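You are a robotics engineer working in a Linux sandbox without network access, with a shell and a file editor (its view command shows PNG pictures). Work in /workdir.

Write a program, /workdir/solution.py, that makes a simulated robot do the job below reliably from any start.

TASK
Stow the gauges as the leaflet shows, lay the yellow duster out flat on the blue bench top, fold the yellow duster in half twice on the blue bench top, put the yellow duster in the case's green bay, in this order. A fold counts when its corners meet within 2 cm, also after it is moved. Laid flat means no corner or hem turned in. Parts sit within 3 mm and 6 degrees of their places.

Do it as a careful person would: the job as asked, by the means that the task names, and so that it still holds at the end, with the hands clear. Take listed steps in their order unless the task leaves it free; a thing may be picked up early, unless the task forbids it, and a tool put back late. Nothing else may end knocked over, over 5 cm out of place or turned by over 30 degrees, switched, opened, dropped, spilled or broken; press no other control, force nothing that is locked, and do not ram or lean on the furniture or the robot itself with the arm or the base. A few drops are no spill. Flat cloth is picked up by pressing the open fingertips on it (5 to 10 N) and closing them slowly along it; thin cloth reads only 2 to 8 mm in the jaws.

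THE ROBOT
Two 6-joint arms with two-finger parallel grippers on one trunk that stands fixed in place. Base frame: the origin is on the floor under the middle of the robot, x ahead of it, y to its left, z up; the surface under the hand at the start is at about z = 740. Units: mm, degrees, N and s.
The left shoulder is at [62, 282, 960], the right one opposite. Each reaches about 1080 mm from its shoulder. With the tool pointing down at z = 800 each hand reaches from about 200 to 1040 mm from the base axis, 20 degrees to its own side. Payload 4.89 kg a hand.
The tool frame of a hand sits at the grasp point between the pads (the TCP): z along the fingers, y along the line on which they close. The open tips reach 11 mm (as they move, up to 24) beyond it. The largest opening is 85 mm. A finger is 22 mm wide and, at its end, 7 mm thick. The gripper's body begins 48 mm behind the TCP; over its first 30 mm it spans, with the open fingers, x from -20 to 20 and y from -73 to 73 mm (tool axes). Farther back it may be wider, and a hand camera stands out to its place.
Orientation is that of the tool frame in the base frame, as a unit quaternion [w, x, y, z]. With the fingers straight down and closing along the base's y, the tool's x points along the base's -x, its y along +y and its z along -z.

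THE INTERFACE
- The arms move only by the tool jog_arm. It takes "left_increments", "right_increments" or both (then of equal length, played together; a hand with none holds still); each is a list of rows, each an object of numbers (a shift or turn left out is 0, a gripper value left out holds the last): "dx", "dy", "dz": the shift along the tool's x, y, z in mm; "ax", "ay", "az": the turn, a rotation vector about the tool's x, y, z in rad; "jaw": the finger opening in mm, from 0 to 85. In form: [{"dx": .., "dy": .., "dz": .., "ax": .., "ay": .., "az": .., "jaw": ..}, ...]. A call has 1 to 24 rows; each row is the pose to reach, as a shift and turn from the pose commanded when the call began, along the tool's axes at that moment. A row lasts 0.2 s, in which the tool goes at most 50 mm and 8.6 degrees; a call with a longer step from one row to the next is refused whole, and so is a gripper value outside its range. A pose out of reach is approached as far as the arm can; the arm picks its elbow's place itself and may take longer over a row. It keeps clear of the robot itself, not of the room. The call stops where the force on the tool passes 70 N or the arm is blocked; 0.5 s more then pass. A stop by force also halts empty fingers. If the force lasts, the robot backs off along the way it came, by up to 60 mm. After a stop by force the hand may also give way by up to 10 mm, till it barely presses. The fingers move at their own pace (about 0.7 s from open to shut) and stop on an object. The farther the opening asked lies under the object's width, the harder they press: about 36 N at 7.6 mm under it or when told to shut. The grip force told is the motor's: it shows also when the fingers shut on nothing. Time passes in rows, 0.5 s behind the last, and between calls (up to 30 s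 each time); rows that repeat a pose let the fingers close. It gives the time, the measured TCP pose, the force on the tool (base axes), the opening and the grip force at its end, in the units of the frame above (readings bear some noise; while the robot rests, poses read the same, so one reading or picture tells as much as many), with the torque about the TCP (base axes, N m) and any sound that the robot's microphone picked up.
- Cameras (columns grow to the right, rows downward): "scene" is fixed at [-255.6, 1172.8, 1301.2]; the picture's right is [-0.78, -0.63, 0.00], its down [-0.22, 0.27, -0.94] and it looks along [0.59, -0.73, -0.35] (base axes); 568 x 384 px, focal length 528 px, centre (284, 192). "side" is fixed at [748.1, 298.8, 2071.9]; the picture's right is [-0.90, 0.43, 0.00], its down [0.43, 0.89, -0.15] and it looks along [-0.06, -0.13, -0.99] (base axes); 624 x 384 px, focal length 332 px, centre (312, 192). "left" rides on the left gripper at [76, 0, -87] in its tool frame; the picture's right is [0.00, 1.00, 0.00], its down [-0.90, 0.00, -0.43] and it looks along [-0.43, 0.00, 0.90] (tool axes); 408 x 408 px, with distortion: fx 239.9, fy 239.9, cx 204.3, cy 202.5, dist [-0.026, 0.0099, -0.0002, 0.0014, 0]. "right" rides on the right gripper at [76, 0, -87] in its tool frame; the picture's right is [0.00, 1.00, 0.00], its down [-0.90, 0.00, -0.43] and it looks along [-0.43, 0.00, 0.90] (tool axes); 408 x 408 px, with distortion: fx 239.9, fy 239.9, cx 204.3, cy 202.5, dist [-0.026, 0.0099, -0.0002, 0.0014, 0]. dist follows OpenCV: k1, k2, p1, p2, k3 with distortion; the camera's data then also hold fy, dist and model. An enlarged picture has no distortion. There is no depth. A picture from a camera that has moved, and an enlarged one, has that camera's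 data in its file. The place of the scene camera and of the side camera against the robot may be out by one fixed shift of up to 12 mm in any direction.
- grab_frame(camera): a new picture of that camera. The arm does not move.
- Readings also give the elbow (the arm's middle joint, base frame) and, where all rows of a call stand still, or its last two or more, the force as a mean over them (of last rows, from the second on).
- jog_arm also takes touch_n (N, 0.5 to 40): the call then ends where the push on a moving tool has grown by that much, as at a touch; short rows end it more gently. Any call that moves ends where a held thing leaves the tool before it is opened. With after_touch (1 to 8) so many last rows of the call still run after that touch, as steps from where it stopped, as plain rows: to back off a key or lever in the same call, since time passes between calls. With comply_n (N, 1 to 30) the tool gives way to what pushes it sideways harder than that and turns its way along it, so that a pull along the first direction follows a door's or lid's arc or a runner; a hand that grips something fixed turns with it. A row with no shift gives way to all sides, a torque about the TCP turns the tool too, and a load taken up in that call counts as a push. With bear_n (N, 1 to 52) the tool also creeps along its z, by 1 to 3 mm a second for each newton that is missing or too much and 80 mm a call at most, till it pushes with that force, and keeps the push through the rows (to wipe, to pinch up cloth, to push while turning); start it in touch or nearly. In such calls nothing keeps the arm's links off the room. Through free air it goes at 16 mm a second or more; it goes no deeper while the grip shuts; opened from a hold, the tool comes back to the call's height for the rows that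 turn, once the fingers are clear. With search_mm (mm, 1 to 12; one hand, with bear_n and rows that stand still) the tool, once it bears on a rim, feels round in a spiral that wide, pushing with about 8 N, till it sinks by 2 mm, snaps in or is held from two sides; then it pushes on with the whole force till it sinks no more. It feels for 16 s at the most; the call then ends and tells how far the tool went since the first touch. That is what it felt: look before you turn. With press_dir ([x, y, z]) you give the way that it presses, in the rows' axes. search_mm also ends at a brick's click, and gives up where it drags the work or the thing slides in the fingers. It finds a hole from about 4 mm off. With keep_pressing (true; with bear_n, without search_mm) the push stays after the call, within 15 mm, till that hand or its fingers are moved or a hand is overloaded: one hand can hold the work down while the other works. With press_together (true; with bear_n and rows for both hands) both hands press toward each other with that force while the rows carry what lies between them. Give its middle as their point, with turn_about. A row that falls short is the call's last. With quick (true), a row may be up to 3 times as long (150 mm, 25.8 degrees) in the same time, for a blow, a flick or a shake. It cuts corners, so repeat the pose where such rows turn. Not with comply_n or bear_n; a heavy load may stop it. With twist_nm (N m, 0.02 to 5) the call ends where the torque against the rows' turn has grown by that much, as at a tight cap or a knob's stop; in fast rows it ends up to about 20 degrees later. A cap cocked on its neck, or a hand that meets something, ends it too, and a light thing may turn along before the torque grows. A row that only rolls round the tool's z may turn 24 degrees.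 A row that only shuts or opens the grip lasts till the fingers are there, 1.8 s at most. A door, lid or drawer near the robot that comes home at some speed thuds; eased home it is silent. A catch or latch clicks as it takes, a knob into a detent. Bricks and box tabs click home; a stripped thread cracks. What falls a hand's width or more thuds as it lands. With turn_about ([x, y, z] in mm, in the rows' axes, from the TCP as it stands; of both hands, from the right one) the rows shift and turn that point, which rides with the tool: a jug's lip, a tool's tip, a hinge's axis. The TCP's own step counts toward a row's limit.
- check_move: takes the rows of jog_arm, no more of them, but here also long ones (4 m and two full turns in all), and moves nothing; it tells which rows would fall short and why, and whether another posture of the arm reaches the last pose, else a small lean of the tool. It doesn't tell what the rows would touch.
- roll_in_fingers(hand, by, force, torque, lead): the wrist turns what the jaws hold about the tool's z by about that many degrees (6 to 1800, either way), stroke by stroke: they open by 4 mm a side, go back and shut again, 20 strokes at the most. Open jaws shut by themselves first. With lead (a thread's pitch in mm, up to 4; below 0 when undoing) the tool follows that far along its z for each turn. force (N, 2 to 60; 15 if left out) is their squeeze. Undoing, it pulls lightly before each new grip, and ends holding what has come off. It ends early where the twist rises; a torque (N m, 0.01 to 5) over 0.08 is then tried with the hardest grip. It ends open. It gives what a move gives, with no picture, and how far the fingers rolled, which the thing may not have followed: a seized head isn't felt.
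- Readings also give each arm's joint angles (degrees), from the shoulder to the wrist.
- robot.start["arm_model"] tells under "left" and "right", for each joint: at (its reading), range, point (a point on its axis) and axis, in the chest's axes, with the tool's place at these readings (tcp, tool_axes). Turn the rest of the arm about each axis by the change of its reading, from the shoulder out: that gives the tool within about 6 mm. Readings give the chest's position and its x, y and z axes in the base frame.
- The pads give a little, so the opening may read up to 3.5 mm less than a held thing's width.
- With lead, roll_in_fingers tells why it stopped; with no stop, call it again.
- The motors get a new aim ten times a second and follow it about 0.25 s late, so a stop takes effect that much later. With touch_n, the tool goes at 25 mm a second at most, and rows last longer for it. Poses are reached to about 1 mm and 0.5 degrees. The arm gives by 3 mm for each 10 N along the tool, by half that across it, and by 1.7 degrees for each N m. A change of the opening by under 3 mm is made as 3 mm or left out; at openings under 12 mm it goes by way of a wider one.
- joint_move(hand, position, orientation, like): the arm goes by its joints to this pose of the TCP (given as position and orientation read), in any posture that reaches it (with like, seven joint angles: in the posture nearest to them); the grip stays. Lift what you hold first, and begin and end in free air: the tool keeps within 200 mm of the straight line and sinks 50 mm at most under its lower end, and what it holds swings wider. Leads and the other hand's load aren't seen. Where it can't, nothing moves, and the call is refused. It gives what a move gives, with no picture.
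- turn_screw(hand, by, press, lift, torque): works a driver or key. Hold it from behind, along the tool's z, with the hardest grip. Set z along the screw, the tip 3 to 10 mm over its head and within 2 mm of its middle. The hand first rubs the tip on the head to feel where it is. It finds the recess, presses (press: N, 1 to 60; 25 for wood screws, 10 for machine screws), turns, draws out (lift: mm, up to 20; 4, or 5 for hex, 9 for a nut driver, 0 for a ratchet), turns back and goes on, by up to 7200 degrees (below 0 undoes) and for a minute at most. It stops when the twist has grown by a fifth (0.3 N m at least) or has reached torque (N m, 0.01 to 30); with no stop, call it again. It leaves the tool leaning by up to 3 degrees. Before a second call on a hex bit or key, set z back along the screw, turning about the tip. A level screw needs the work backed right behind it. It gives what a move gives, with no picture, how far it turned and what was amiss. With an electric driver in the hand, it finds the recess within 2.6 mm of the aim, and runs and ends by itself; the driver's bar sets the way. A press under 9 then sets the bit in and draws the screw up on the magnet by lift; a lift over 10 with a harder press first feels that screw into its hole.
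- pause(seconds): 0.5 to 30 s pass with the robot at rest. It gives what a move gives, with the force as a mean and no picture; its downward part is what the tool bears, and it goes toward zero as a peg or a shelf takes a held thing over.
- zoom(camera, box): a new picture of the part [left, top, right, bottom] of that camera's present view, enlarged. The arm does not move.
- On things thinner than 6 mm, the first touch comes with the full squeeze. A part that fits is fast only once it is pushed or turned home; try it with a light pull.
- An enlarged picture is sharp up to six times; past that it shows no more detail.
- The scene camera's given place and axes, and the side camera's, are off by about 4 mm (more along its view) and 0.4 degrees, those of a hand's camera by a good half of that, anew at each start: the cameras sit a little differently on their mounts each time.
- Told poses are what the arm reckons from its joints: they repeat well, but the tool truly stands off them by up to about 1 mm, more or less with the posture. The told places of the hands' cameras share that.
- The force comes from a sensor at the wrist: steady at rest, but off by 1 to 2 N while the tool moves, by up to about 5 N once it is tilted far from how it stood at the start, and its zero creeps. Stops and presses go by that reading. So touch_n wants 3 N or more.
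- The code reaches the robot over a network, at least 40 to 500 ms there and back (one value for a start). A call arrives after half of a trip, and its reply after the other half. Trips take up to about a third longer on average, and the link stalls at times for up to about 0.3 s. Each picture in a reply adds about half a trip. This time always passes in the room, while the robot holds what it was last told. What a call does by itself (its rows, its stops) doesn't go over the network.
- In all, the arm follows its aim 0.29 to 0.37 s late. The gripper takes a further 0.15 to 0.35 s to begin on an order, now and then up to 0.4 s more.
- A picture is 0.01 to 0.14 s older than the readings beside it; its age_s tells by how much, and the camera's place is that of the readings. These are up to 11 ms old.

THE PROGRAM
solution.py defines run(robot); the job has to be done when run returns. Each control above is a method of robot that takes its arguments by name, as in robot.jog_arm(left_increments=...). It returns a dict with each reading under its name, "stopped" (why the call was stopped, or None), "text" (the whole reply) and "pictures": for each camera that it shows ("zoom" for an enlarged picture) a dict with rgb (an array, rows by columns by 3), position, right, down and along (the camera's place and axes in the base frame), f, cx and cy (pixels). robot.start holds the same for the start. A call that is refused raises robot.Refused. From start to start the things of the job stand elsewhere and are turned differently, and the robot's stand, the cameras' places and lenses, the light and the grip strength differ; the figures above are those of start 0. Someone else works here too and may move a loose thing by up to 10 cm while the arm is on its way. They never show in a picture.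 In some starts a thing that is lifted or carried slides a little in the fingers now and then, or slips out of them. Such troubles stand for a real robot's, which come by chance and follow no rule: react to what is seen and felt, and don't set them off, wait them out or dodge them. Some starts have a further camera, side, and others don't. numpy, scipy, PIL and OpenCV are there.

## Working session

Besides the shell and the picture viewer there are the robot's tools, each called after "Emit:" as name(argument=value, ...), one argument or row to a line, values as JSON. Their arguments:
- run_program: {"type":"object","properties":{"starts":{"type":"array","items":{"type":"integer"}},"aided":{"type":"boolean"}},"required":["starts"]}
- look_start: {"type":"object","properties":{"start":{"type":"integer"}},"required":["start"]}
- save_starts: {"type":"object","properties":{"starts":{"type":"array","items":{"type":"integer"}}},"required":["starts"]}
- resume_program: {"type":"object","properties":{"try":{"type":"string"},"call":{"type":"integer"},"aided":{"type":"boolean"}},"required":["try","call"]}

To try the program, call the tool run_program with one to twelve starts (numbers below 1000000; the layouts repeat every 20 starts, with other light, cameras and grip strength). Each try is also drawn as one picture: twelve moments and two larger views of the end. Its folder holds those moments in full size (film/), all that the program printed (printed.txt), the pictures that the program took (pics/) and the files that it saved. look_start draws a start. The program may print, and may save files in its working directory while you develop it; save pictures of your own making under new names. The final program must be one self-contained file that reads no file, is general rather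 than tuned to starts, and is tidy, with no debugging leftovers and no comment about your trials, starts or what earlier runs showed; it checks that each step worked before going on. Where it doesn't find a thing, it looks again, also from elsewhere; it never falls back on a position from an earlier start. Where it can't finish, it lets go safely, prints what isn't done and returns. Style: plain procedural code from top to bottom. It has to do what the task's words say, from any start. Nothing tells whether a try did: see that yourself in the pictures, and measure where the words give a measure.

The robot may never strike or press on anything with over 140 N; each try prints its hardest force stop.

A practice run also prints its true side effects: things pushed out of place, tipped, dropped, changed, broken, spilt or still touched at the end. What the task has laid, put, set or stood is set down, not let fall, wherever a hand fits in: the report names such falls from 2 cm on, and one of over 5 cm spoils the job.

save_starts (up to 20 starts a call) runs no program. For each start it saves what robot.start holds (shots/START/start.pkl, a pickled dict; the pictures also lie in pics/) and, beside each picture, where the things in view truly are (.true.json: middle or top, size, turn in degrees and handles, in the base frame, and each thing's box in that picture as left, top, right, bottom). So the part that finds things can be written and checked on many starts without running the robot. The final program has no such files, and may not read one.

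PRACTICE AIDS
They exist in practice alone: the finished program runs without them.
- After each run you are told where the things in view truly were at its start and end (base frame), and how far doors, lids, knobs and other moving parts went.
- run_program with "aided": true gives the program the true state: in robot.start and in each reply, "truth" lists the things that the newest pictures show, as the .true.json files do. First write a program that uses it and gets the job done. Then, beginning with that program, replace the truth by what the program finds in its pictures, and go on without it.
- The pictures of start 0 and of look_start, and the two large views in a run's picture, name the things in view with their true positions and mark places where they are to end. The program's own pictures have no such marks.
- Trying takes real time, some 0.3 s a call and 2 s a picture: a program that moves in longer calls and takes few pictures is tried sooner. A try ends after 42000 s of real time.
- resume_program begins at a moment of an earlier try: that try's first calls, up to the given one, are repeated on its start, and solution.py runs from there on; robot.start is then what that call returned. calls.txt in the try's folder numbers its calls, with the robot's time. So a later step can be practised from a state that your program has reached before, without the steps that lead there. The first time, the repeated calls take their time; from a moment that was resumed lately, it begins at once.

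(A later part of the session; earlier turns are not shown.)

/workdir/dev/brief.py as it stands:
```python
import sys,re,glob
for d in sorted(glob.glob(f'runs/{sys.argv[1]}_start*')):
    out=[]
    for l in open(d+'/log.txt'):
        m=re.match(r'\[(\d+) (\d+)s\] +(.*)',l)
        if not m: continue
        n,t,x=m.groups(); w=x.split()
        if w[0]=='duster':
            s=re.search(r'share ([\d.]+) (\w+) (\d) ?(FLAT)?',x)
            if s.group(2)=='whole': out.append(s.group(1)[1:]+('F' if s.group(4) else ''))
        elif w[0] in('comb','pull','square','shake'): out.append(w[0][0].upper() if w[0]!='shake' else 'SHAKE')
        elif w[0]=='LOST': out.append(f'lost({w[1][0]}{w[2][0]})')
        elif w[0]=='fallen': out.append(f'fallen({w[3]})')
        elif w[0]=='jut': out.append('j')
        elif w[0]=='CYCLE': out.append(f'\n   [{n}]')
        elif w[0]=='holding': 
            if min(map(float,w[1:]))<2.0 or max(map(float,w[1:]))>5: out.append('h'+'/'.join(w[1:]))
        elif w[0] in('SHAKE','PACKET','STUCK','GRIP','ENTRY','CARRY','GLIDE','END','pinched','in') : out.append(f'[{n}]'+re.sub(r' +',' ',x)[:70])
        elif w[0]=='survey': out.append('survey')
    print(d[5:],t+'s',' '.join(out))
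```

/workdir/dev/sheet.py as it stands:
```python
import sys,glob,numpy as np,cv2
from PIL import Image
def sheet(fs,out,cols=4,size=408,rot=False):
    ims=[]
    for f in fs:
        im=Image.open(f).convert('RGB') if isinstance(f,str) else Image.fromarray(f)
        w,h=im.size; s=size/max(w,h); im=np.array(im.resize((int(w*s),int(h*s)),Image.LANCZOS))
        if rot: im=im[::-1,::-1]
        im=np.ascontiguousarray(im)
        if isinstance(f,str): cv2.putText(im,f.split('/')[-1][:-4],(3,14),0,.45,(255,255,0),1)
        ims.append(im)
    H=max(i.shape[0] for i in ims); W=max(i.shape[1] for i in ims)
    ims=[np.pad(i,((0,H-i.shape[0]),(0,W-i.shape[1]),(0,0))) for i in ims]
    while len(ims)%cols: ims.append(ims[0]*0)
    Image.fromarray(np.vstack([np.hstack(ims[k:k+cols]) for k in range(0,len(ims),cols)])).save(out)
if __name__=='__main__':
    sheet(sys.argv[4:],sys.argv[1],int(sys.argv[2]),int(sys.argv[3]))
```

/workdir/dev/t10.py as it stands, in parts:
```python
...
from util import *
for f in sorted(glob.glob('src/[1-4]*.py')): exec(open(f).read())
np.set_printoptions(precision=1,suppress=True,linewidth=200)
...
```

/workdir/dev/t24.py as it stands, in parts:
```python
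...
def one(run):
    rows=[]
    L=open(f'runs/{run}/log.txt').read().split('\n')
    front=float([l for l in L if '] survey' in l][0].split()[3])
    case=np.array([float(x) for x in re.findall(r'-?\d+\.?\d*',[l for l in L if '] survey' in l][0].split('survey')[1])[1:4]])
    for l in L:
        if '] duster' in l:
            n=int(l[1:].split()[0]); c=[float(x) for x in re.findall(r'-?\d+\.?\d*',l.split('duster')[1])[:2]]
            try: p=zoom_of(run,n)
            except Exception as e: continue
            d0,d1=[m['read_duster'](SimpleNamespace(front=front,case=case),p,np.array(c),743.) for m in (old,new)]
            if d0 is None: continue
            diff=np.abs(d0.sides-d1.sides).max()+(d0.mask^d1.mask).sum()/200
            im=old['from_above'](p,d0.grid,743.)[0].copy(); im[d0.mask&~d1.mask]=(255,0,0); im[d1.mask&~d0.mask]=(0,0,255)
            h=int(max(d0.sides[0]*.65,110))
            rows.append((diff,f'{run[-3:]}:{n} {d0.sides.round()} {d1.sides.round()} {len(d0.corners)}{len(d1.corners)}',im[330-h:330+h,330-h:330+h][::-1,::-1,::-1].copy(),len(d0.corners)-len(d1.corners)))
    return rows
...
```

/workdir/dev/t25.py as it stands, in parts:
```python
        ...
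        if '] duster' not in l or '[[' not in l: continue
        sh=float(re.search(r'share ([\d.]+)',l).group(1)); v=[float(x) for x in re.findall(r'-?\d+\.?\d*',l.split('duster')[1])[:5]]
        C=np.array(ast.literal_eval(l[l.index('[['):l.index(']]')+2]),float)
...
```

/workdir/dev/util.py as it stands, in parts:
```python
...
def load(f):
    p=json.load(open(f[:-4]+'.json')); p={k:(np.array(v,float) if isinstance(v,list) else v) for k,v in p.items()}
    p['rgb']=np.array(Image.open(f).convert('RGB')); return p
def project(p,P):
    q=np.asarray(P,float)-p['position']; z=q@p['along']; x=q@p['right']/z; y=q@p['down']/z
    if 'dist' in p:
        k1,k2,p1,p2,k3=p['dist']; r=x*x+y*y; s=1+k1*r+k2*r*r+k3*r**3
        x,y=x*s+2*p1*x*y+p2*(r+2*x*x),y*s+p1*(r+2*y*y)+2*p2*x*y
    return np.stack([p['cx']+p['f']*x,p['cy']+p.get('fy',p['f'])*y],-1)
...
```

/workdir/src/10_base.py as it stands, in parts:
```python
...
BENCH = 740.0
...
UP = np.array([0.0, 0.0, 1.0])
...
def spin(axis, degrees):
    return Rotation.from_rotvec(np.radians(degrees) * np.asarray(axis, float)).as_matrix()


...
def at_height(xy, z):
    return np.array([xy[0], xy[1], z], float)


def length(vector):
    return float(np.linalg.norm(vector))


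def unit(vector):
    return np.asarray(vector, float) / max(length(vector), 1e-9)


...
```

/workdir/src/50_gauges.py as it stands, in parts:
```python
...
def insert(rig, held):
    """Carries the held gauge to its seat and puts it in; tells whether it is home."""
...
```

Emit:
run_program(
  starts=[241,242,243,247,248,249,251,252,253,256,258,260],
)

```text
start 241: the program ran to its end; ended at 650 s after 321 calls; force stops 0; side effects: none; picture: runs/064_start241/film.png
truly, at the start (base frame, mm): small setting ring middle [655.0, -383.0, 748.0], turned -154.0 degrees; small master plug middle [743.0, 149.0, 762.0], turned 161.0 degrees; middle setting ring middle [679.0, -455.0, 748.0], turned -64.0 degrees; middle master plug middle [913.0, 96.0, 762.0], turned 76.0 degrees; large setting ring middle [489.0, -413.0, 748.0], turned -6.0 degrees; large master plug middle [811.0, 34.0, 762.0], turned 84.0 degrees; small vee block middle [533.0, -46.0, 755.0], turned 147.0 degrees; small vee block middle [760.0, 55.0, 755.0], turned 105.0 degrees; cylinder square middle [567.0, 4.0, 763.0], turned -180.0 degrees; yellow duster middle [581.0, 346.0, 760.0], its own corners [[599.0, 399.0, 742.0], [627.0, 311.0, 749.0], [590.0, 206.0, 741.0], [548.0, 397.0, 741.0]], 32% lying open; blue bench top top [750.0, -10.0, 740.0], turned -90.0 degrees; case's green bay top [544.0, -220.0, 750.0], turned -90.0 degrees; wooden case middle [615.0, -220.0, 757.0], turned -90.0 degrees
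truly, at the end (base frame, mm): small setting ring middle [667.0, -156.0, 770.0], turned -154.0 degrees; small master plug middle [762.0, -158.0, 772.0], turned 159.0 degrees; middle setting ring middle [667.0, -216.0, 770.0], turned -34.0 degrees; middle master plug middle [762.0, -220.0, 772.0], turned 107.0 degrees; large setting ring middle [667.0, -282.0, 770.0], turned -6.0 degrees; large master plug middle [762.0, -282.0, 772.0], turned 84.0 degrees; small vee block middle [716.0, -186.0, 765.0], turned 90.0 degrees; small vee block middle [716.0, -254.0, 765.0], turned 90.0 degrees; cylinder square middle [716.0, -298.0, 773.0], turned 165.0 degrees; yellow duster middle [542.0, -217.0, 754.0], its own corners [[608.0, -287.0, 751.0], [612.0, -280.0, 751.0], [607.0, -282.0, 756.0], [608.0, -284.0, 754.0]], 28% lying open; blue bench top top [750.0, -10.0, 740.0], turned -90.0 degrees; case's green bay top [544.0, -220.0, 750.0], turned -90.0 degrees; wooden case middle [615.0, -220.0, 757.0], turned -90.0 degrees
Done: the gauges are stowed, and the duster lies folded in the bay.

start 242: the program ran to its end; ended at 601 s after 340 calls; force stops 0; side effects: none; picture: runs/064_start242/film.png
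truly, at the start (base frame, mm): small setting ring middle [357.0, -470.0, 748.0], turned 126.0 degrees; small master plug middle [652.0, -37.0, 762.0], turned -32.0 degrees; middle setting ring middle [678.0, -417.0, 748.0], turned -143.0 degrees; middle master plug middle [782.0, 44.0, 762.0], turned 101.0 degrees; large setting ring middle [460.0, -417.0, 748.0], turned -4.0 degrees; large master plug middle [658.0, 90.0, 762.0], turned -133.0 degrees; small vee block middle [746.0, -65.0, 755.0], turned -91.0 degrees; small vee block middle [555.0, -51.0, 755.0], turned 112.0 degrees; cylinder square middle [485.0, -97.0, 763.0], turned 71.0 degrees; yellow duster middle [455.0, 289.0, 756.0], its own corners [[487.0, 356.0, 741.0], [539.0, 242.0, 749.0], [470.0, 154.0, 741.0], [343.0, 365.0, 741.0]], 42% lying open; blue bench top top [650.0, -60.0, 740.0], turned -90.0 degrees; case's green bay top [444.0, -270.0, 750.0], turned -90.0 degrees; wooden case middle [515.0, -270.0, 757.0], turned -90.0 degrees; leaflet middle [882.0, -285.0, 873.0], turned -89.0 degrees
truly, at the end (base frame, mm): small setting ring middle [568.0, -206.0, 770.0], turned 125.0 degrees; small master plug middle [663.0, -208.0, 772.0], turned -31.0 degrees; middle setting ring middle [568.0, -266.0, 770.0], turned -113.0 degrees; middle master plug middle [663.0, -270.0, 772.0], turned 101.0 degrees; large setting ring middle [568.0, -332.0, 770.0], turned 56.0 degrees; large master plug middle [663.0, -332.0, 772.0], turned -133.0 degrees; small vee block middle [616.0, -235.0, 765.0], turned -90.0 degrees; small vee block middle [617.0, -304.0, 765.0], turned 91.0 degrees; cylinder square middle [617.0, -348.0, 773.0], turned 71.0 degrees; yellow duster middle [445.0, -267.0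, 754.0], its own corners [[514.0, -337.0, 751.0], [497.0, -337.0, 751.0], [512.0, -330.0, 756.0], [510.0, -336.0, 756.0]], 27% lying open; blue bench top top [650.0, -60.0, 740.0], turned -90.0 degrees; case's green bay top [444.0, -270.0, 750.0], turned -90.0 degrees; wooden case middle [515.0, -270.0, 757.0], turned -90.0 degrees
Done: the gauges are stowed, and the duster lies folded in the bay.

start 243: the program ran to its end; ended at 747 s after 360 calls; force stops 0; side effects: none; picture: runs/064_start243/film.png
truly, at the start (base frame, mm): small setting ring middle [886.0, -508.0, 748.0], turned -129.0 degrees; small master plug middle [924.0, 7.0, 762.0], turned 84.0 degrees; middle setting ring middle [767.0, -399.0, 748.0], turned 41.0 degrees; middle master plug middle [755.0, -51.0, 762.0], turned -165.0 degrees; large setting ring middle [917.0, -386.0, 748.0], turned -139.0 degrees; large master plug middle [585.0, 101.0, 762.0], turned 139.0 degrees; small vee block middle [878.0, 87.0, 755.0], turned 28.0 degrees; small vee block middle [847.0, 3.0, 755.0], turned 30.0 degrees; cylinder square middle [652.0, -16.0, 763.0], turned 32.0 degrees; yellow duster middle [685.0, 361.0, 757.0], its own corners [[695.0, 430.0, 741.0], [768.0, 355.0, 751.0], [741.0, 236.0, 741.0], [610.0, 389.0, 741.0]], 34% lying open; blue bench top top [850.0, -10.0, 740.0], turned -90.0 degrees; case's green bay top [656.0, -227.0, 750.0], turned -90.0 degrees; wooden case middle [728.0, -226.0, 757.0], turned -90.0 degrees
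truly, at the end (base frame, mm): small setting ring middle [780.0, -161.0, 770.0], turned -128.0 degrees; small master plug middle [874.0, -163.0, 772.0], turned 84.0 degrees; middle setting ring middle [780.0, -222.0, 770.0], turned 41.0 degrees; middle master plug middle [875.0, -225.0, 772.0], turned -165.0 degrees; large setting ring middle [781.0, -288.0, 770.0], turned -141.0 degrees; large master plug middle [876.0, -287.0, 772.0], turned 137.0 degrees; small vee block middle [830.0, -259.0, 765.0], turned -89.0 degrees; small vee block middle [829.0, -191.0, 765.0], turned -90.0 degrees; cylinder square middle [830.0, -303.0, 773.0], turned 31.0 degrees; yellow duster middle [657.0, -222.0, 754.0], its own corners [[722.0, -294.0, 754.0], [718.0, -294.0, 753.0], [720.0, -293.0, 751.0], [724.0, -285.0, 756.0]], 26% lying open; blue bench top top [850.0, -10.0, 740.0], turned -90.0 degrees; case's green bay top [657.0, -227.0, 750.0], turned -90.0 degrees
Done: the gauges are stowed, and the duster lies folded in the bay.

start 247: the program ran to its end; ended at 924 s after 380 calls; force stops 0; side effects: none; picture: runs/064_start247/film.png
truly, at the start (base frame, mm): small setting ring middle [747.0, -319.0, 748.0], turned -34.0 degrees; small master plug middle [623.0, 27.0, 762.0], turned 44.0 degrees; middle setting ring middle [523.0, -291.0, 748.0], turned 146.0 degrees; middle master plug middle [775.0, -108.0, 762.0], turned 130.0 degrees; large setting ring middle [755.0, -400.0, 748.0], turned 124.0 degrees; large master plug middle [577.0, 229.0, 762.0], turned 86.0 degrees; small vee block middle [460.0, 34.0, 755.0], turned 128.0 degrees; small vee block middle [664.0, 265.0, 755.0], turned -129.0 degrees; cylinder square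 middle [640.0, 184.0, 763.0], turned -170.0 degrees; yellow duster middle [537.0, 424.0, 759.0], its own corners [[580.0, 470.0, 741.0], [623.0, 381.0, 753.0], [520.0, 304.0, 741.0], [494.0, 476.0, 741.0]], 33% lying open; blue bench top top [700.0, 90.0, 740.0], turned -90.0 degrees; case's green bay top [493.0, -120.0, 750.0], turned -90.0 degrees; wooden case middle [565.0, -120.0, 757.0], turned -90.0 degrees; leaflet middle [913.0, -78.0, 873.0], turned -92.0 degrees
truly, at the end (base frame, mm): small setting ring middle [618.0, -56.0, 770.0], turned -34.0 degrees; small master plug middle [712.0, -58.0, 772.0], turned 44.0 degrees; middle setting ring middle [617.0, -116.0, 770.0], turned 147.0 degrees; middle master plug middle [712.0, -121.0, 772.0], turned 130.0 degrees; large setting ring middle [617.0, -182.0, 770.0], turned 151.0 degrees; large master plug middle [713.0, -182.0, 772.0], turned 86.0 degrees; small vee block middle [666.0, -87.0, 765.0], turned 90.0 degrees; small vee block middle [667.0, -154.0, 765.0], turned -89.0 degrees; cylinder square middle [666.0, -199.0, 773.0], turned -174.0 degrees; yellow duster middle [495.0, -117.0, 754.0], its own corners [[556.0, -189.0, 751.0], [558.0, -182.0, 756.0], [555.0, -191.0, 755.0], [553.0, -192.0, 752.0]], 26% lying open; blue bench top top [700.0, 90.0, 740.0], turned -90.0 degrees; case's green bay top [494.0, -120.0, 750.0], turned -90.0 degrees
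truly, parts that move: bar lathe emergency stop switch slides from 0 (shut) to 12 (open) mm: 0 at the start, 0 to 0 on the way, 0 at the end
Done: the gauges are stowed, and the duster lies folded in the bay.

start 248: the program ran to its end; ended at 591 s after 329 calls; force stops 0; side effects: none; picture: runs/064_start248/film.png
truly, at the start (base frame, mm): small setting ring middle [813.0, -369.0, 748.0], turned 124.0 degrees; small master plug middle [835.0, -58.0, 762.0], turned -40.0 degrees; middle setting ring middle [915.0, -383.0, 748.0], turned -56.0 degrees; middle master plug middle [685.0, -7.0, 762.0], turned -144.0 degrees; large setting ring middle [716.0, -461.0, 748.0], turned -163.0 degrees; large master plug middle [888.0, -82.0, 762.0], turned -124.0 degrees; small vee block middle [623.0, 42.0, 755.0], turned 35.0 degrees; small vee block middle [791.0, 23.0, 755.0], turned 81.0 degrees; cylinder square middle [850.0, 61.0, 763.0], turned 115.0 degrees; yellow duster middle [710.0, 341.0, 754.0], its own corners [[765.0, 385.0, 741.0], [785.0, 282.0, 756.0], [664.0, 205.0, 741.0], [581.0, 411.0, 743.0]], 43% lying open; blue bench top top [850.0, -10.0, 740.0], turned -90.0 degrees; case's green bay top [644.0, -220.0, 750.0], turned -90.0 degrees; wooden case middle [715.0, -220.0, 757.0], turned -90.0 degrees
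truly, at the end (base frame, mm): small setting ring middle [767.0, -156.0, 770.0], turned 169.0 degrees; small master plug middle [861.0, -158.0, 772.0], turned -40.0 degrees; middle setting ring middle [766.0, -216.0, 770.0], turned -56.0 degrees; middle master plug middle [862.0, -220.0, 772.0], turned -150.0 degrees; large setting ring middle [766.0, -282.0, 770.0], turned -163.0 degrees; large master plug middle [861.0, -282.0, 772.0], turned -124.0 degrees; small vee block middle [815.0, -254.0, 765.0], turned 89.0 degrees; small vee block middle [815.0, -186.0, 765.0], turned 90.0 degrees; cylinder square middle [815.0, -298.0, 773.0], turned 114.0 degrees; yellow duster middle [644.0, -216.0, 754.0], its own corners [[706.0, -286.0, 754.0], [709.0, -288.0, 752.0], [711.0, -284.0, 751.0], [707.0, -282.0, 756.0]], 27% lying open; blue bench top top [850.0, -10.0, 740.0], turned -90.0 degrees; case's green bay top [643.0, -220.0, 750.0], turned -90.0 degrees
Done: the gauges are stowed, and the duster lies folded in the bay.

start 249: the program ran to its end; ended at 505 s after 277 calls; force stops 0; side effects: none; picture: runs/064_start249/film.png
truly, at the start (base frame, mm): small setting ring middle [522.0, -381.0, 748.0], turned -94.0 degrees; small master plug middle [782.0, -261.0, 762.0], turned 179.0 degrees; middle setting ring middle [704.0, -77.0, 748.0], turned -78.0 degrees; middle master plug middle [788.0, -60.0, 762.0], turned 43.0 degrees; large setting ring middle [702.0, -403.0, 748.0], turned 41.0 degrees; large master plug middle [621.0, -71.0, 762.0], turned 115.0 degrees; small vee block middle [712.0, 68.0, 755.0], turned 20.0 degrees; small vee block middle [625.0, 64.0, 755.0], turned 123.0 degrees; cylinder square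 middle [507.0, -35.0, 763.0], turned 32.0 degrees; yellow duster middle [632.0, 335.0, 754.0], its own corners [[673.0, 406.0, 741.0], [693.0, 323.0, 748.0], [645.0, 191.0, 741.0], [491.0, 368.0, 741.0]], 43% lying open; blue bench top top [700.0, -10.0, 740.0], turned -90.0 degrees; case's green bay top [494.0, -220.0, 750.0], turned -90.0 degrees; wooden case middle [565.0, -220.0, 757.0], turned -90.0 degrees
truly, at the end (base frame, mm): small setting ring middle [617.0, -156.0, 770.0], turned -94.0 degrees; small master plug middle [712.0, -158.0, 772.0], turned 180.0 degrees; middle setting ring middle [617.0, -215.0, 770.0], turned -78.0 degrees; middle master plug middle [712.0, -219.0, 772.0], turned 44.0 degrees; large setting ring middle [617.0, -282.0, 770.0], turned 41.0 degrees; large master plug middle [712.0, -282.0, 772.0], turned 114.0 degrees; small vee block middle [666.0, -253.0, 765.0], turned 90.0 degrees; small vee block middle [666.0, -185.0, 765.0], turned 90.0 degrees; cylinder square middle [666.0, -297.0, 773.0], turned 32.0 degrees; yellow duster middle [494.0, -216.0, 754.0], its own corners [[558.0, -285.0, 753.0], [556.0, -291.0, 752.0], [559.0, -282.0, 751.0], [560.0, -282.0, 756.0]], 27% lying open; blue bench top top [700.0, -10.0, 740.0], turned -90.0 degrees; case's green bay top [493.0, -220.0, 750.0], turned -90.0 degrees; wooden case middle [565.0, -220.0, 757.0], turned -90.0 degrees
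truly, parts that move: bar lathe emergency stop switch slides from 0 (shut) to 12 (open) mm: 0 at the start, 0 to 0 on the way, 0 at the end
Done: the gauges are stowed, and the duster lies folded in the bay.

start 251: the program ran to its end; ended at 735 s after 368 calls; force stops 0; side effects: none; picture: runs/064_start251/film.png
truly, at the start (base frame, mm): small setting ring middle [696.0, -415.0, 748.0], turned 150.0 degrees; small master plug middle [660.0, 73.0, 762.0], turned -11.0 degrees; middle setting ring middle [858.0, -384.0, 748.0], turned 106.0 degrees; middle master plug middle [773.0, 90.0, 762.0], turned 63.0 degrees; large setting ring middle [428.0, -327.0, 748.0], turned -14.0 degrees; large master plug middle [467.0, -11.0, 762.0], turned -30.0 degrees; small vee block middle [570.0, 213.0, 755.0], turned -82.0 degrees; small vee block middle [777.0, -271.0, 755.0], turned 29.0 degrees; cylinder square middle [691.0, 9.0, 763.0], turned -55.0 degrees; yellow duster middle [597.0, 402.0, 759.0], its own corners [[624.0, 466.0, 741.0], [651.0, 375.0, 747.0], [584.0, 254.0, 741.0], [573.0, 459.0, 741.0]], 34% lying open; blue bench top top [700.0, 40.0, 740.0], turned -90.0 degrees; case's green bay top [493.0, -170.0, 750.0], turned -90.0 degrees; wooden case middle [565.0, -170.0, 757.0], turned -90.0 degrees
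truly, at the end (base frame, mm): small setting ring middle [617.0, -106.0, 770.0], turned 150.0 degrees; small master plug middle [712.0, -108.0, 772.0], turned -11.0 degrees; middle setting ring middle [617.0, -166.0, 770.0], turned 107.0 degrees; middle master plug middle [712.0, -170.0, 772.0], turned 63.0 degrees; large setting ring middle [617.0, -232.0, 770.0], turned -14.0 degrees; large master plug middle [712.0, -233.0, 772.0], turned -43.0 degrees; small vee block middle [666.0, -204.0, 765.0], turned -90.0 degrees; small vee block middle [666.0, -136.0, 765.0], turned 90.0 degrees; cylinder square middle [666.0, -248.0, 773.0], turned -55.0 degrees; yellow duster middle [495.0, -164.0, 754.0], its own corners [[558.0, -234.0, 753.0], [558.0, -229.0, 751.0], [560.0, -233.0, 756.0], [560.0, -235.0, 754.0]], 27% lying open; blue bench top top [700.0, 40.0, 740.0], turned -90.0 degrees; case's green bay top [494.0, -170.0, 750.0], turned -90.0 degrees; wooden case middle [565.0, -170.0, 757.0], turned -90.0 degrees
Done: the gauges are stowed, and the duster lies folded in the bay.

start 252: the program ran to its end; ended at 735 s after 298 calls; force stops 0; side effects: none; picture: runs/064_start252/film.png
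truly, at the start (base frame, mm): small setting ring middle [455.0, -373.0, 748.0], turned 110.0 degrees; small master plug middle [776.0, -133.0, 762.0], turned -101.0 degrees; middle setting ring middle [530.0, -382.0, 748.0], turned -125.0 degrees; middle master plug middle [751.0, 49.0, 762.0], turned 93.0 degrees; large setting ring middle [645.0, -456.0, 748.0], turned 48.0 degrees; large master plug middle [555.0, 49.0, 762.0], turned 67.0 degrees; small vee block middle [679.0, 66.0, 755.0], turned -123.0 degrees; small vee block middle [706.0, -25.0, 755.0], turned 16.0 degrees; cylinder square middle [673.0, -94.0, 763.0], turned 176.0 degrees; yellow duster middle [558.0, 403.0, 758.0], its own corners [[607.0, 446.0, 742.0], [584.0, 332.0, 775.0], [516.0, 273.0, 741.0], [526.0, 469.0, 741.0]], 35% lying open; blue bench top top [700.0, -10.0, 740.0], turned -90.0 degrees; case's green bay top [493.0, -220.0, 750.0], turned -90.0 degrees; wooden case middle [565.0, -220.0, 757.0], turned -90.0 degrees
truly, at the end (base frame, mm): small setting ring middle [617.0, -156.0, 770.0], turned 110.0 degrees; small master plug middle [712.0, -158.0, 772.0], turned -101.0 degrees; middle setting ring middle [617.0, -216.0, 770.0], turned -125.0 degrees; middle master plug middle [712.0, -220.0, 772.0], turned 93.0 degrees; large setting ring middle [617.0, -282.0, 770.0], turned 49.0 degrees; large master plug middle [712.0, -282.0, 772.0], turned 67.0 degrees; small vee block middle [666.0, -254.0, 765.0], turned -90.0 degrees; small vee block middle [667.0, -186.0, 765.0], turned 90.0 degrees; cylinder square middle [666.0, -298.0, 773.0], turned -92.0 degrees; yellow duster middle [495.0, -211.0, 754.0], its own corners [[560.0, -280.0, 753.0], [560.0, -278.0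, 751.0], [557.0, -282.0, 755.0], [557.0, -283.0, 753.0]], 26% lying open; blue bench top top [700.0, -10.0, 740.0], turned -90.0 degrees; case's green bay top [494.0, -220.0, 750.0], turned -90.0 degrees; wooden case middle [565.0, -220.0, 757.0], turned -90.0 degrees
Done: the gauges are stowed, and the duster lies folded in the bay.

start 253: the program ran to its end; ended at 689 s after 361 calls; force stops 0; side effects: none; picture: runs/064_start253/film.png
truly, at the start (base frame, mm): small setting ring middle [647.0, -404.0, 748.0], turned 62.0 degrees; small master plug middle [729.0, 137.0, 762.0], turned -73.0 degrees; middle setting ring middle [942.0, -227.0, 748.0], turned 6.0 degrees; middle master plug middle [869.0, 103.0, 762.0], turned 113.0 degrees; large setting ring middle [771.0, -330.0, 748.0], turned -2.0 degrees; large master plug middle [535.0, 1.0, 762.0], turned 177.0 degrees; small vee block middle [755.0, 89.0, 755.0], turned -9.0 degrees; small vee block middle [704.0, 27.0, 755.0], turned -152.0 degrees; cylinder square middle [633.0, -2.0, 763.0], turned -93.0 degrees; yellow duster middle [683.0, 400.0, 753.0], its own corners [[732.0, 451.0, 741.0], [782.0, 382.0, 767.0], [697.0, 269.0, 741.0], [567.0, 397.0, 741.0]], 40% lying open; blue bench top top [800.0, 40.0, 740.0], turned -90.0 degrees; case's green bay top [593.0, -170.0, 750.0], turned -90.0 degrees; wooden case middle [665.0, -170.0, 757.0], turned -90.0 degrees; leaflet middle [1004.0, 24.0, 873.0], turned -92.0 degrees
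truly, at the end (base frame, mm): small setting ring middle [717.0, -106.0, 770.0], turned 58.0 degrees; small master plug middle [812.0, -108.0, 772.0], turned -43.0 degrees; middle setting ring middle [717.0, -166.0, 770.0], turned -55.0 degrees; middle master plug middle [813.0, -170.0, 772.0], turned 113.0 degrees; large setting ring middle [717.0, -232.0, 770.0], turned 28.0 degrees; large master plug middle [813.0, -232.0, 772.0], turned 177.0 degrees; small vee block middle [767.0, -204.0, 765.0], turned -90.0 degrees; small vee block middle [766.0, -136.0, 765.0], turned -90.0 degrees; cylinder square middle [766.0, -248.0, 773.0], turned -92.0 degrees; yellow duster middle [596.0, -163.0, 754.0], its own corners [[658.0, -236.0, 758.0], [659.0, -238.0, 754.0], [660.0, -233.0, 753.0], [660.0, -227.0, 751.0]], 26% lying open; blue bench top top [800.0, 40.0, 740.0], turned -90.0 degrees; case's green bay top [594.0, -170.0, 750.0], turned -90.0 degrees
Done: the gauges are stowed, and the duster lies folded in the bay.

start 256: the program ran to its end; ended at 739 s after 365 calls; force stops 0; side effects: none; picture: runs/064_start256/film.png
truly, at the start (base frame, mm): small setting ring middle [928.0, -263.0, 748.0], turned 113.0 degrees; small master plug middle [897.0, 168.0, 762.0], turned -120.0 degrees; middle setting ring middle [898.0, -391.0, 748.0], turned 115.0 degrees; middle master plug middle [945.0, -72.0, 762.0], turned 143.0 degrees; large setting ring middle [868.0, 10.0, 748.0], turned 60.0 degrees; large master plug middle [643.0, 22.0, 762.0], turned 16.0 degrees; small vee block middle [863.0, 95.0, 755.0], turned 115.0 degrees; small vee block middle [804.0, -13.0, 755.0], turned -78.0 degrees; cylinder square middle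 [768.0, 58.0, 763.0], turned -20.0 degrees; yellow duster middle [735.0, 399.0, 754.0], its own corners [[778.0, 445.0, 741.0], [819.0, 335.0, 773.0], [696.0, 254.0, 741.0], [628.0, 495.0, 741.0]], 47% lying open; blue bench top top [850.0, 40.0, 740.0], turned -90.0 degrees; case's green bay top [643.0, -170.0, 750.0], turned -90.0 degrees; wooden case middle [715.0, -170.0, 757.0], turned -90.0 degrees
truly, at the end (base frame, mm): small setting ring middle [767.0, -106.0, 770.0], turned 113.0 degrees; small master plug middle [862.0, -107.0, 772.0], turned -119.0 degrees; middle setting ring middle [767.0, -165.0, 770.0], turned 116.0 degrees; middle master plug middle [862.0, -170.0, 772.0], turned 143.0 degrees; large setting ring middle [767.0, -232.0, 770.0], turned 57.0 degrees; large master plug middle [862.0, -231.0, 772.0], turned 16.0 degrees; small vee block middle [816.0, -204.0, 765.0], turned 90.0 degrees; small vee block middle [816.0, -136.0, 765.0], turned -90.0 degrees; cylinder square middle [816.0, -248.0, 773.0], turned -20.0 degrees; yellow duster middle [643.0, -168.0, 754.0], its own corners [[708.0, -239.0, 752.0], [711.0, -236.0, 751.0], [708.0, -230.0, 755.0], [706.0, -238.0, 754.0]], 27% lying open; blue bench top top [850.0, 40.0, 740.0], turned -90.0 degrees; case's green bay top [643.0, -170.0, 750.0], turned -90.0 degrees
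Done: the gauges are stowed, and the duster lies folded in the bay.

start 258: the program ran to its end; ended at 558 s after 289 calls; force stops 0; side effects: none; picture: runs/064_start258/film.png
truly, at the start (base frame, mm): small setting ring middle [552.0, -467.0, 748.0], turned -164.0 degrees; small master plug middle [585.0, -41.0, 762.0], turned 93.0 degrees; middle setting ring middle [724.0, -276.0, 748.0], turned -93.0 degrees; middle master plug middle [583.0, 173.0, 762.0], turned -4.0 degrees; large setting ring middle [647.0, -427.0, 748.0], turned 121.0 degrees; large master plug middle [651.0, -121.0, 762.0], turned -162.0 degrees; small vee block middle [441.0, -32.0, 755.0], turned -149.0 degrees; small vee block middle [651.0, 61.0, 755.0], turned 137.0 degrees; cylinder square middle [660.0, -64.0, 763.0], turned 82.0 degrees; yellow duster middle [566.0, 315.0, 760.0], its own corners [[616.0, 362.0, 741.0], [616.0, 251.0, 746.0], [563.0, 182.0, 741.0], [511.0, 384.0, 743.0]], 35% lying open; blue bench top top [650.0, -60.0, 740.0], turned -90.0 degrees; case's green bay top [443.0, -270.0, 750.0], turned -90.0 degrees; wooden case middle [515.0, -270.0, 757.0], turned -90.0 degrees; leaflet middle [869.0, -180.0, 873.0], turned -90.0 degrees
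truly, at the end (base frame, mm): small setting ring middle [567.0, -206.0, 770.0], turned -165.0 degrees; small master plug middle [662.0, -208.0, 772.0], turned 92.0 degrees; middle setting ring middle [567.0, -266.0, 770.0], turned -93.0 degrees; middle master plug middle [662.0, -270.0, 772.0], turned -4.0 degrees; large setting ring middle [567.0, -332.0, 770.0], turned 136.0 degrees; large master plug middle [662.0, -332.0, 772.0], turned -161.0 degrees; small vee block middle [616.0, -236.0, 765.0], turned -90.0 degrees; small vee block middle [617.0, -304.0, 765.0], turned 90.0 degrees; cylinder square middle [616.0, -348.0, 773.0], turned 83.0 degrees; yellow duster middle [445.0, -263.0, 754.0], its own corners [[510.0, -333.0, 755.0], [510.0, -330.0, 751.0], [508.0, -332.0, 758.0], [508.0, -334.0, 756.0]], 26% lying open; blue bench top top [650.0, -60.0, 740.0], turned -90.0 degrees; case's green bay top [444.0, -270.0, 750.0], turned -90.0 degrees; wooden case middle [515.0, -270.0, 757.0], turned -90.0 degrees
Done: the gauges are stowed, and the duster lies folded in the bay.

start 260: the program ran to its end; ended at 750 s after 367 calls; force stops 0; side effects: none; picture: runs/064_start260/film.png
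truly, at the start (base frame, mm): small setting ring middle [951.0, -281.0, 748.0], turned 18.0 degrees; small master plug middle [671.0, 99.0, 762.0], turned -42.0 degrees; middle setting ring middle [690.0, -266.0, 748.0], turned 68.0 degrees; middle master plug middle [533.0, 42.0, 762.0], turned -50.0 degrees; large setting ring middle [712.0, -359.0, 748.0], turned -179.0 degrees; large master plug middle [598.0, 218.0, 762.0], turned -51.0 degrees; small vee block middle [839.0, 69.0, 755.0], turned -6.0 degrees; small vee block middle [755.0, 74.0, 755.0], turned 121.0 degrees; cylinder square middle [672.0, 142.0, 763.0], turned 0.0 degrees; yellow duster middle [698.0, 438.0, 754.0], its own corners [[749.0, 485.0, 742.0], [801.0, 394.0, 763.0], [651.0, 297.0, 741.0], [611.0, 515.0, 741.0]], 42% lying open; blue bench top top [800.0, 90.0, 740.0], turned -90.0 degrees; case's green bay top [593.0, -120.0, 750.0], turned -90.0 degrees; wooden case middle [665.0, -120.0, 757.0], turned -90.0 degrees
truly, at the end (base frame, mm): small setting ring middle [717.0, -56.0, 770.0], turned 15.0 degrees; small master plug middle [812.0, -58.0, 772.0], turned 47.0 degrees; middle setting ring middle [717.0, -116.0, 770.0], turned 101.0 degrees; middle master plug middle [812.0, -120.0, 772.0], turned -50.0 degrees; large setting ring middle [716.0, -182.0, 770.0], turned 180.0 degrees; large master plug middle [812.0, -182.0, 772.0], turned -51.0 degrees; small vee block middle [766.0, -86.0, 765.0], turned 90.0 degrees; small vee block middle [766.0, -153.0, 765.0], turned 90.0 degrees; cylinder square middle [766.0, -198.0, 773.0], turned -2.0 degrees; yellow duster middle [595.0, -119.0, 754.0], its own corners [[659.0, -188.0, 754.0], [657.0, -190.0, 753.0],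 [659.0, -192.0, 751.0], [660.0, -181.0, 756.0]], 27% lying open; blue bench top top [800.0, 90.0, 740.0], turned -90.0 degrees; case's green bay top [593.0, -120.0, 750.0], turned -90.0 degrees
Done: the gauges are stowed, and the duster lies folded in the bay.
```

```bash
cd /workdir && python3 dev/brief.py 064; python3 dev/sheet.py v/a.png 6 220 $(ls runs/064_start242/d*_top.jpg | tail -6) $(for s in 241 243 247 248 249 251 252 253 256 258 260 242; do n=$(grep FLAT runs/064_start$s/log.txt | tail -1 | cut -c2-4); echo runs/064_start$s/d${n}_top.jpg; done)
```

```text
064_start241 646s survey .32 C .37 C .72 S .77 P .92 C .99F .51 j .5 j .26 j .26 j .26 [319]in bay 81.98
064_start242 598s survey [33]GRIP FAILED 6.6 [-0.15 0.32 -0.28] None lost(lp) fallen(0.74) .42 C .65 S .69 P .74 P .77 C .98F .51 j .51 j .26 j .26 j .26 [338]in bay 79.78
064_start243 742s survey .33 C .38 C .46 P .67 C .83 P .89 S .95 P .98F .5 j .5 j .26 j .26 j .26 [358]in bay 83.44
064_start247 918s survey lost(mr) .33 C .42 C .42 C .73 S .77 P .82 S .75 P .88 S .81 C .86 C .98F .5 j .51 j .26 j .26 j .26 [378]in bay 82.14
064_start248 587s survey [33]GRIP FAILED 6.3 [ 0.12 0.29 -0.48] None .44 C .63 P .83 S .84 P .99F .51 j .5 j .26 j .26 j .26 [327]in bay 78.76
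064_start249 501s survey .42 C .69 S .69 P .89 P .0F .51 j .51 j .26 j .26 j .26 [275]in bay 81.03
064_start251 730s survey lost(lp) fallen(0.55) lost(lp) lost(lp) fallen(0.59) .34 C .38 C .69 S .7 P .73 S .73 P .74 C .99F .51 j .51 j .26 j .27 j .27 [366]in bay 84.86
064_start252 729s survey .35 C .41 C .68 S .68 P .71 C .0F .51 j .5 j .26 j .27 j .27 [296]in bay 87.85
064_start253 685s survey fallen(0.18) .38 C .67 S .69 P .88 P .97 S .96 C .99F .5 j .51 j .5 j .26 j .27 j .26 [359]in bay 86.1
064_start256 734s survey [186]GRIP FAILED 37.2 [ 0.01 0.75 -0.01] None .46 C .78 P .88 C .0F .5 j .51 j .5 j .26 j .26 j .26 [363]in bay 77.95
064_start258 554s survey .35 C .52 C .75 P .98F C .99F .51 j .5 j .26 j .26 j .26 [287]in bay 85.98
064_start260 744s survey [101]ENTRY stopped in row 4 (right hand): the held thing left the tool; the lost(vb) fallen(0.67) [180]GRIP FAILED 36.8 [-0.41 0.05 -0.31] None lost(sr) .41 C .61 S .6 P .85 P .98F h0.0/0.0 [291]CARRY FAILED None [633.6 295.6 783.9] 0.0 [626.5 40.1 785.3] 0.0 .98F [299]STUCK Stuck("the duster's corners do not meet")  .98F .51 j .51 j .26 j .26 j .26 [365]in bay 78.03
```

View /workdir/v/a.png

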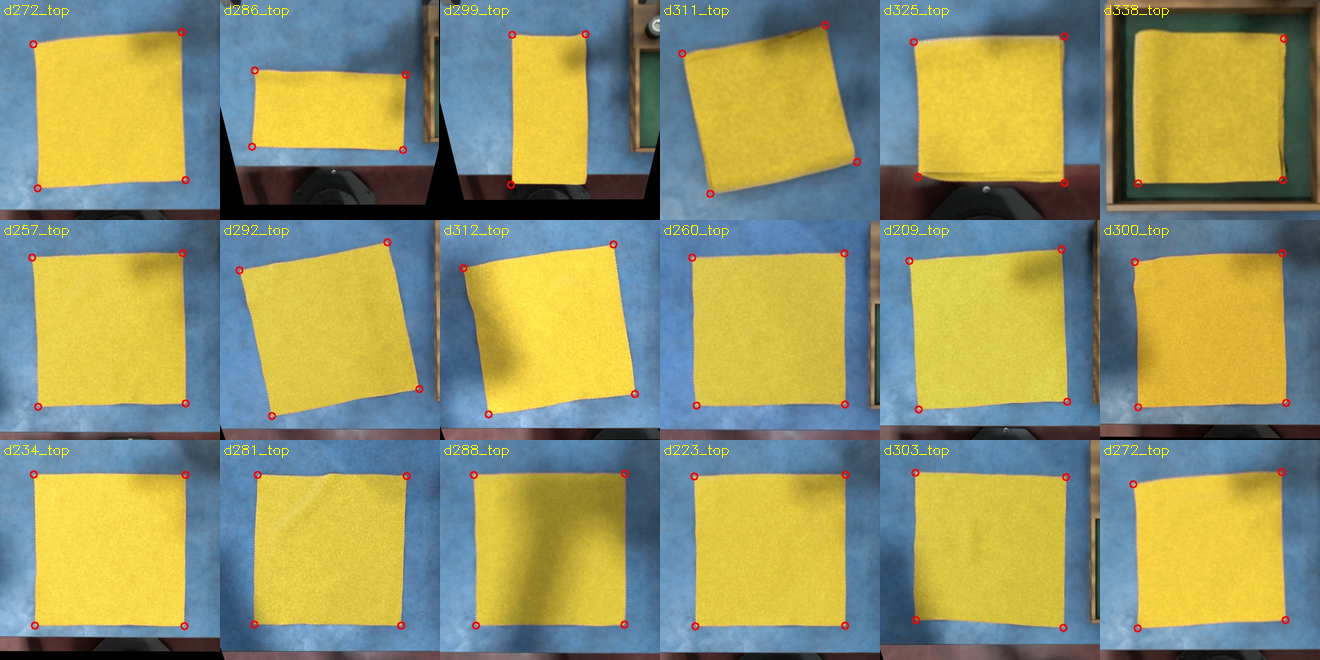

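```bash
cd /workdir && sed -n '/FLAT/,$p' runs/064_start260/log.txt | grep -v level | cut -c1-140 | head -12; sed -n '284,292p;303,308p' runs/064_start260/calls.txt; sed -n '/FLAT/,$p' runs/064_start242/log.txt | grep -v level | cut -c1-140 | sed -n '9,16p';  python3 dev/sheet.py v/a.png 4 330 runs/064_start260/d{285,299,303}_top.jpg runs/064_start260/d29*_carry.jpg
```

```text
[286 527s] duster [630. 168.] [288. 287.] -1.61 share 0.98 whole 4 FLAT None
[291 540s] holding 0.0 0.0
[291 540s] CARRY FAILED None [633.6 295.6 783.9] 0.0 [626.5  40.1 785.3] 0.0
[299 555s] duster [630.7 168.5] [288. 286.] -1.15 share 0.98 whole 4 FLAT None
[299 555s] STUCK Stuck("the duster's corners do not meet") 
[303 565s] duster [630.3 168.8] [288. 286.] -0.97 share 0.98 whole 4 FLAT None
[308 583s] holding 2.3 2.3
[310 595s] holding 2.3 2.3
[316 609s] duster [551.3 154.1] [291. 144.] -89.58 share 0.51 whole 4  None
[316 609s] jut -25.0 90.42 75.77
[326 632s] duster [576.2  78.7] [290. 145.] -0.36 share 0.51 whole 4  None
[326 632s] front 451.5 306
284 522.3 s jog_arm
285 527.2 s jog_arm
286 527.4 s zoom
287 532.2 s jog_arm
288 533.7 s jog_arm
289 536.3 s jog_arm
290 538.1 s jog_arm
291 539.9 s jog_arm
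292 540.2 s zoom
303 565.4 s zoom
304 570.1 s jog_arm
305 571.8 s jog_arm
306 573.8 s jog_arm
307 581.5 s jog_arm
308 583.4 s jog_arm
[302 506s] clamped [0.2, -1.9, 1.1] [-0.6, 0.3, 1.1]
[303 508s] holding 2.4 2.4
[305 515s] holding 2.4 2.4
[311 530s] duster [516.5 -24.3] [150. 145.] -78.54 share 0.26 whole 4  None
[313 533s] case [ 516.41 -270.02    0.23] 0.95 206
[313 533s] jut -133.95 191.46 -4.27
[325 560s] duster [358.3 -19. ] [150. 146.] -89.77 share 0.26 whole 4  None
[325 560s] front 303.5 251Traceback (most recent call last):
  File "/workdir/dev/sheet.py", line 17, in <module>
    sheet(sys.argv[4:],sys.argv[1],int(sys.argv[2]),int(sys.argv[3]))
    ~~~~~^^^^^^^^^^^^^^^^^^^^^^^^^^^^^^^^^^^^^^^^^^^^^^^^^^^^^^^^^^^^
  File "/workdir/dev/sheet.py", line 6, in sheet
    im=Image.open(f).convert('RGB') if isinstance(f,str) else Image.fromarray(f)
       ~~~~~~~~~~^^^
    fp = builtins.open(filename, "rb")
FileNotFoundError: [Errno 2] No such file or directory: 'runs/064_start260/d285_top.jpg'
```

View /workdir/v/a.png

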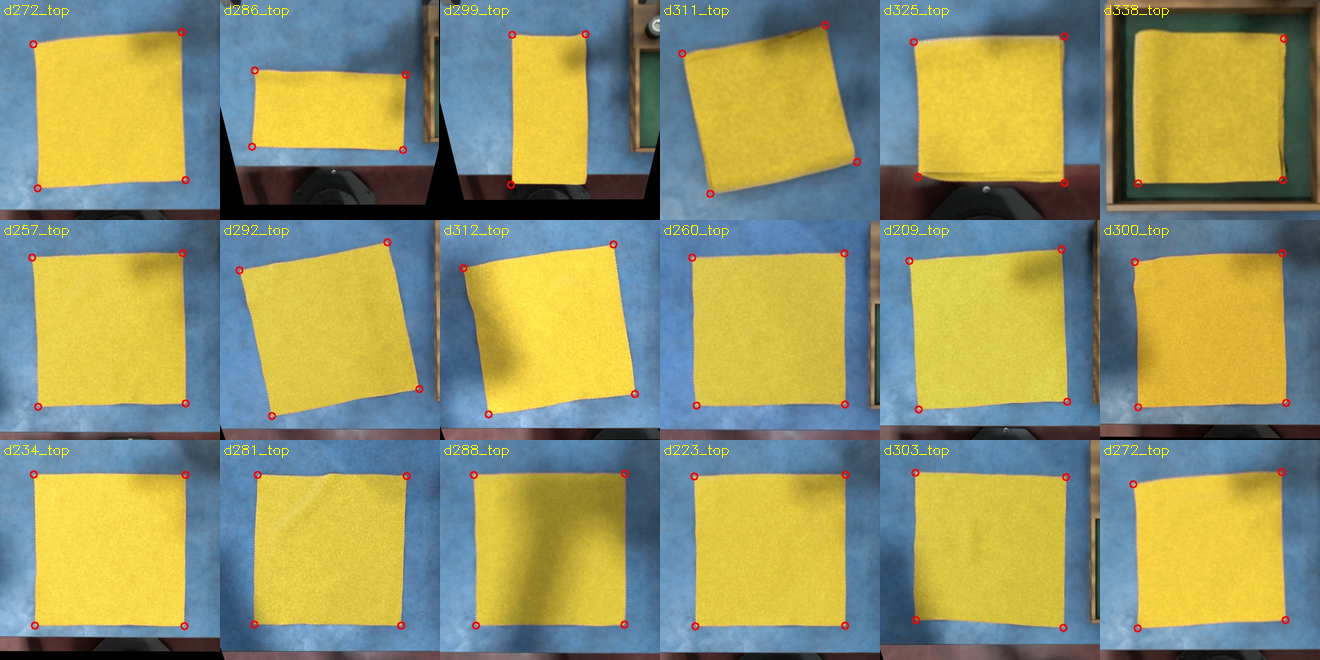

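```bash
cd /workdir && cat > dev/t26.py <<'E'
import sys,glob,re; sys.path.insert(0,'dev')
from util import *
for f in sorted(glob.glob('src/[1-4]*.py')): exec(open(f).read())
ims=[];done=set()
for run in sorted(glob.glob('runs/06[34]_start*')):
    k=int(run.split('start')[1])%20
    if k in done: continue
    done.add(k)
    l=[l for l in open(run+'/log.txt') if '] survey' in l][0]
    v=[float(x) for x in re.findall(r'-?\d+\.?\d*',l.split('survey')[1])]; lf=np.array(v[4:7])
    z,y=np.meshgrid(np.linspace(265,0,190),np.linspace(210,-210,264),indexing='ij')
    P=np.stack([.5*z,y,z],-1)@spin(UP,lf[2]).T+at_height(lf,BENCH)
    best=None
    for f in sorted(glob.glob(run+'/pics/0[0-2]*_[lr]*.png')):
        p=load(f); uv=project(p,P).astype(np.float32); ok=((uv>2)&(uv<405)).all(2)&(uv[...,1]<240)
        n=np.array([-.89,0,.45]); d=p['position']-P[95,132]; s=ok.mean()**3*(n@unit(d))/length(d)
        if best is None or s>best[0]: best=(s,cv2.remap(p['rgb'],uv,None,cv2.INTER_CUBIC))
    im=best[1][...,::-1].copy(); cv2.putText(im,str(k),(2,12),0,.45,(0,0,255),1); ims.append(im)
ims+=[ims[0]*0]*(-len(ims)%5); cv2.imwrite('v/a.png',np.vstack([np.hstack(ims[i:i+5]) for i in range(0,len(ims),5)]))
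E
python3 dev/t26.py
```

```text
(no output)
```

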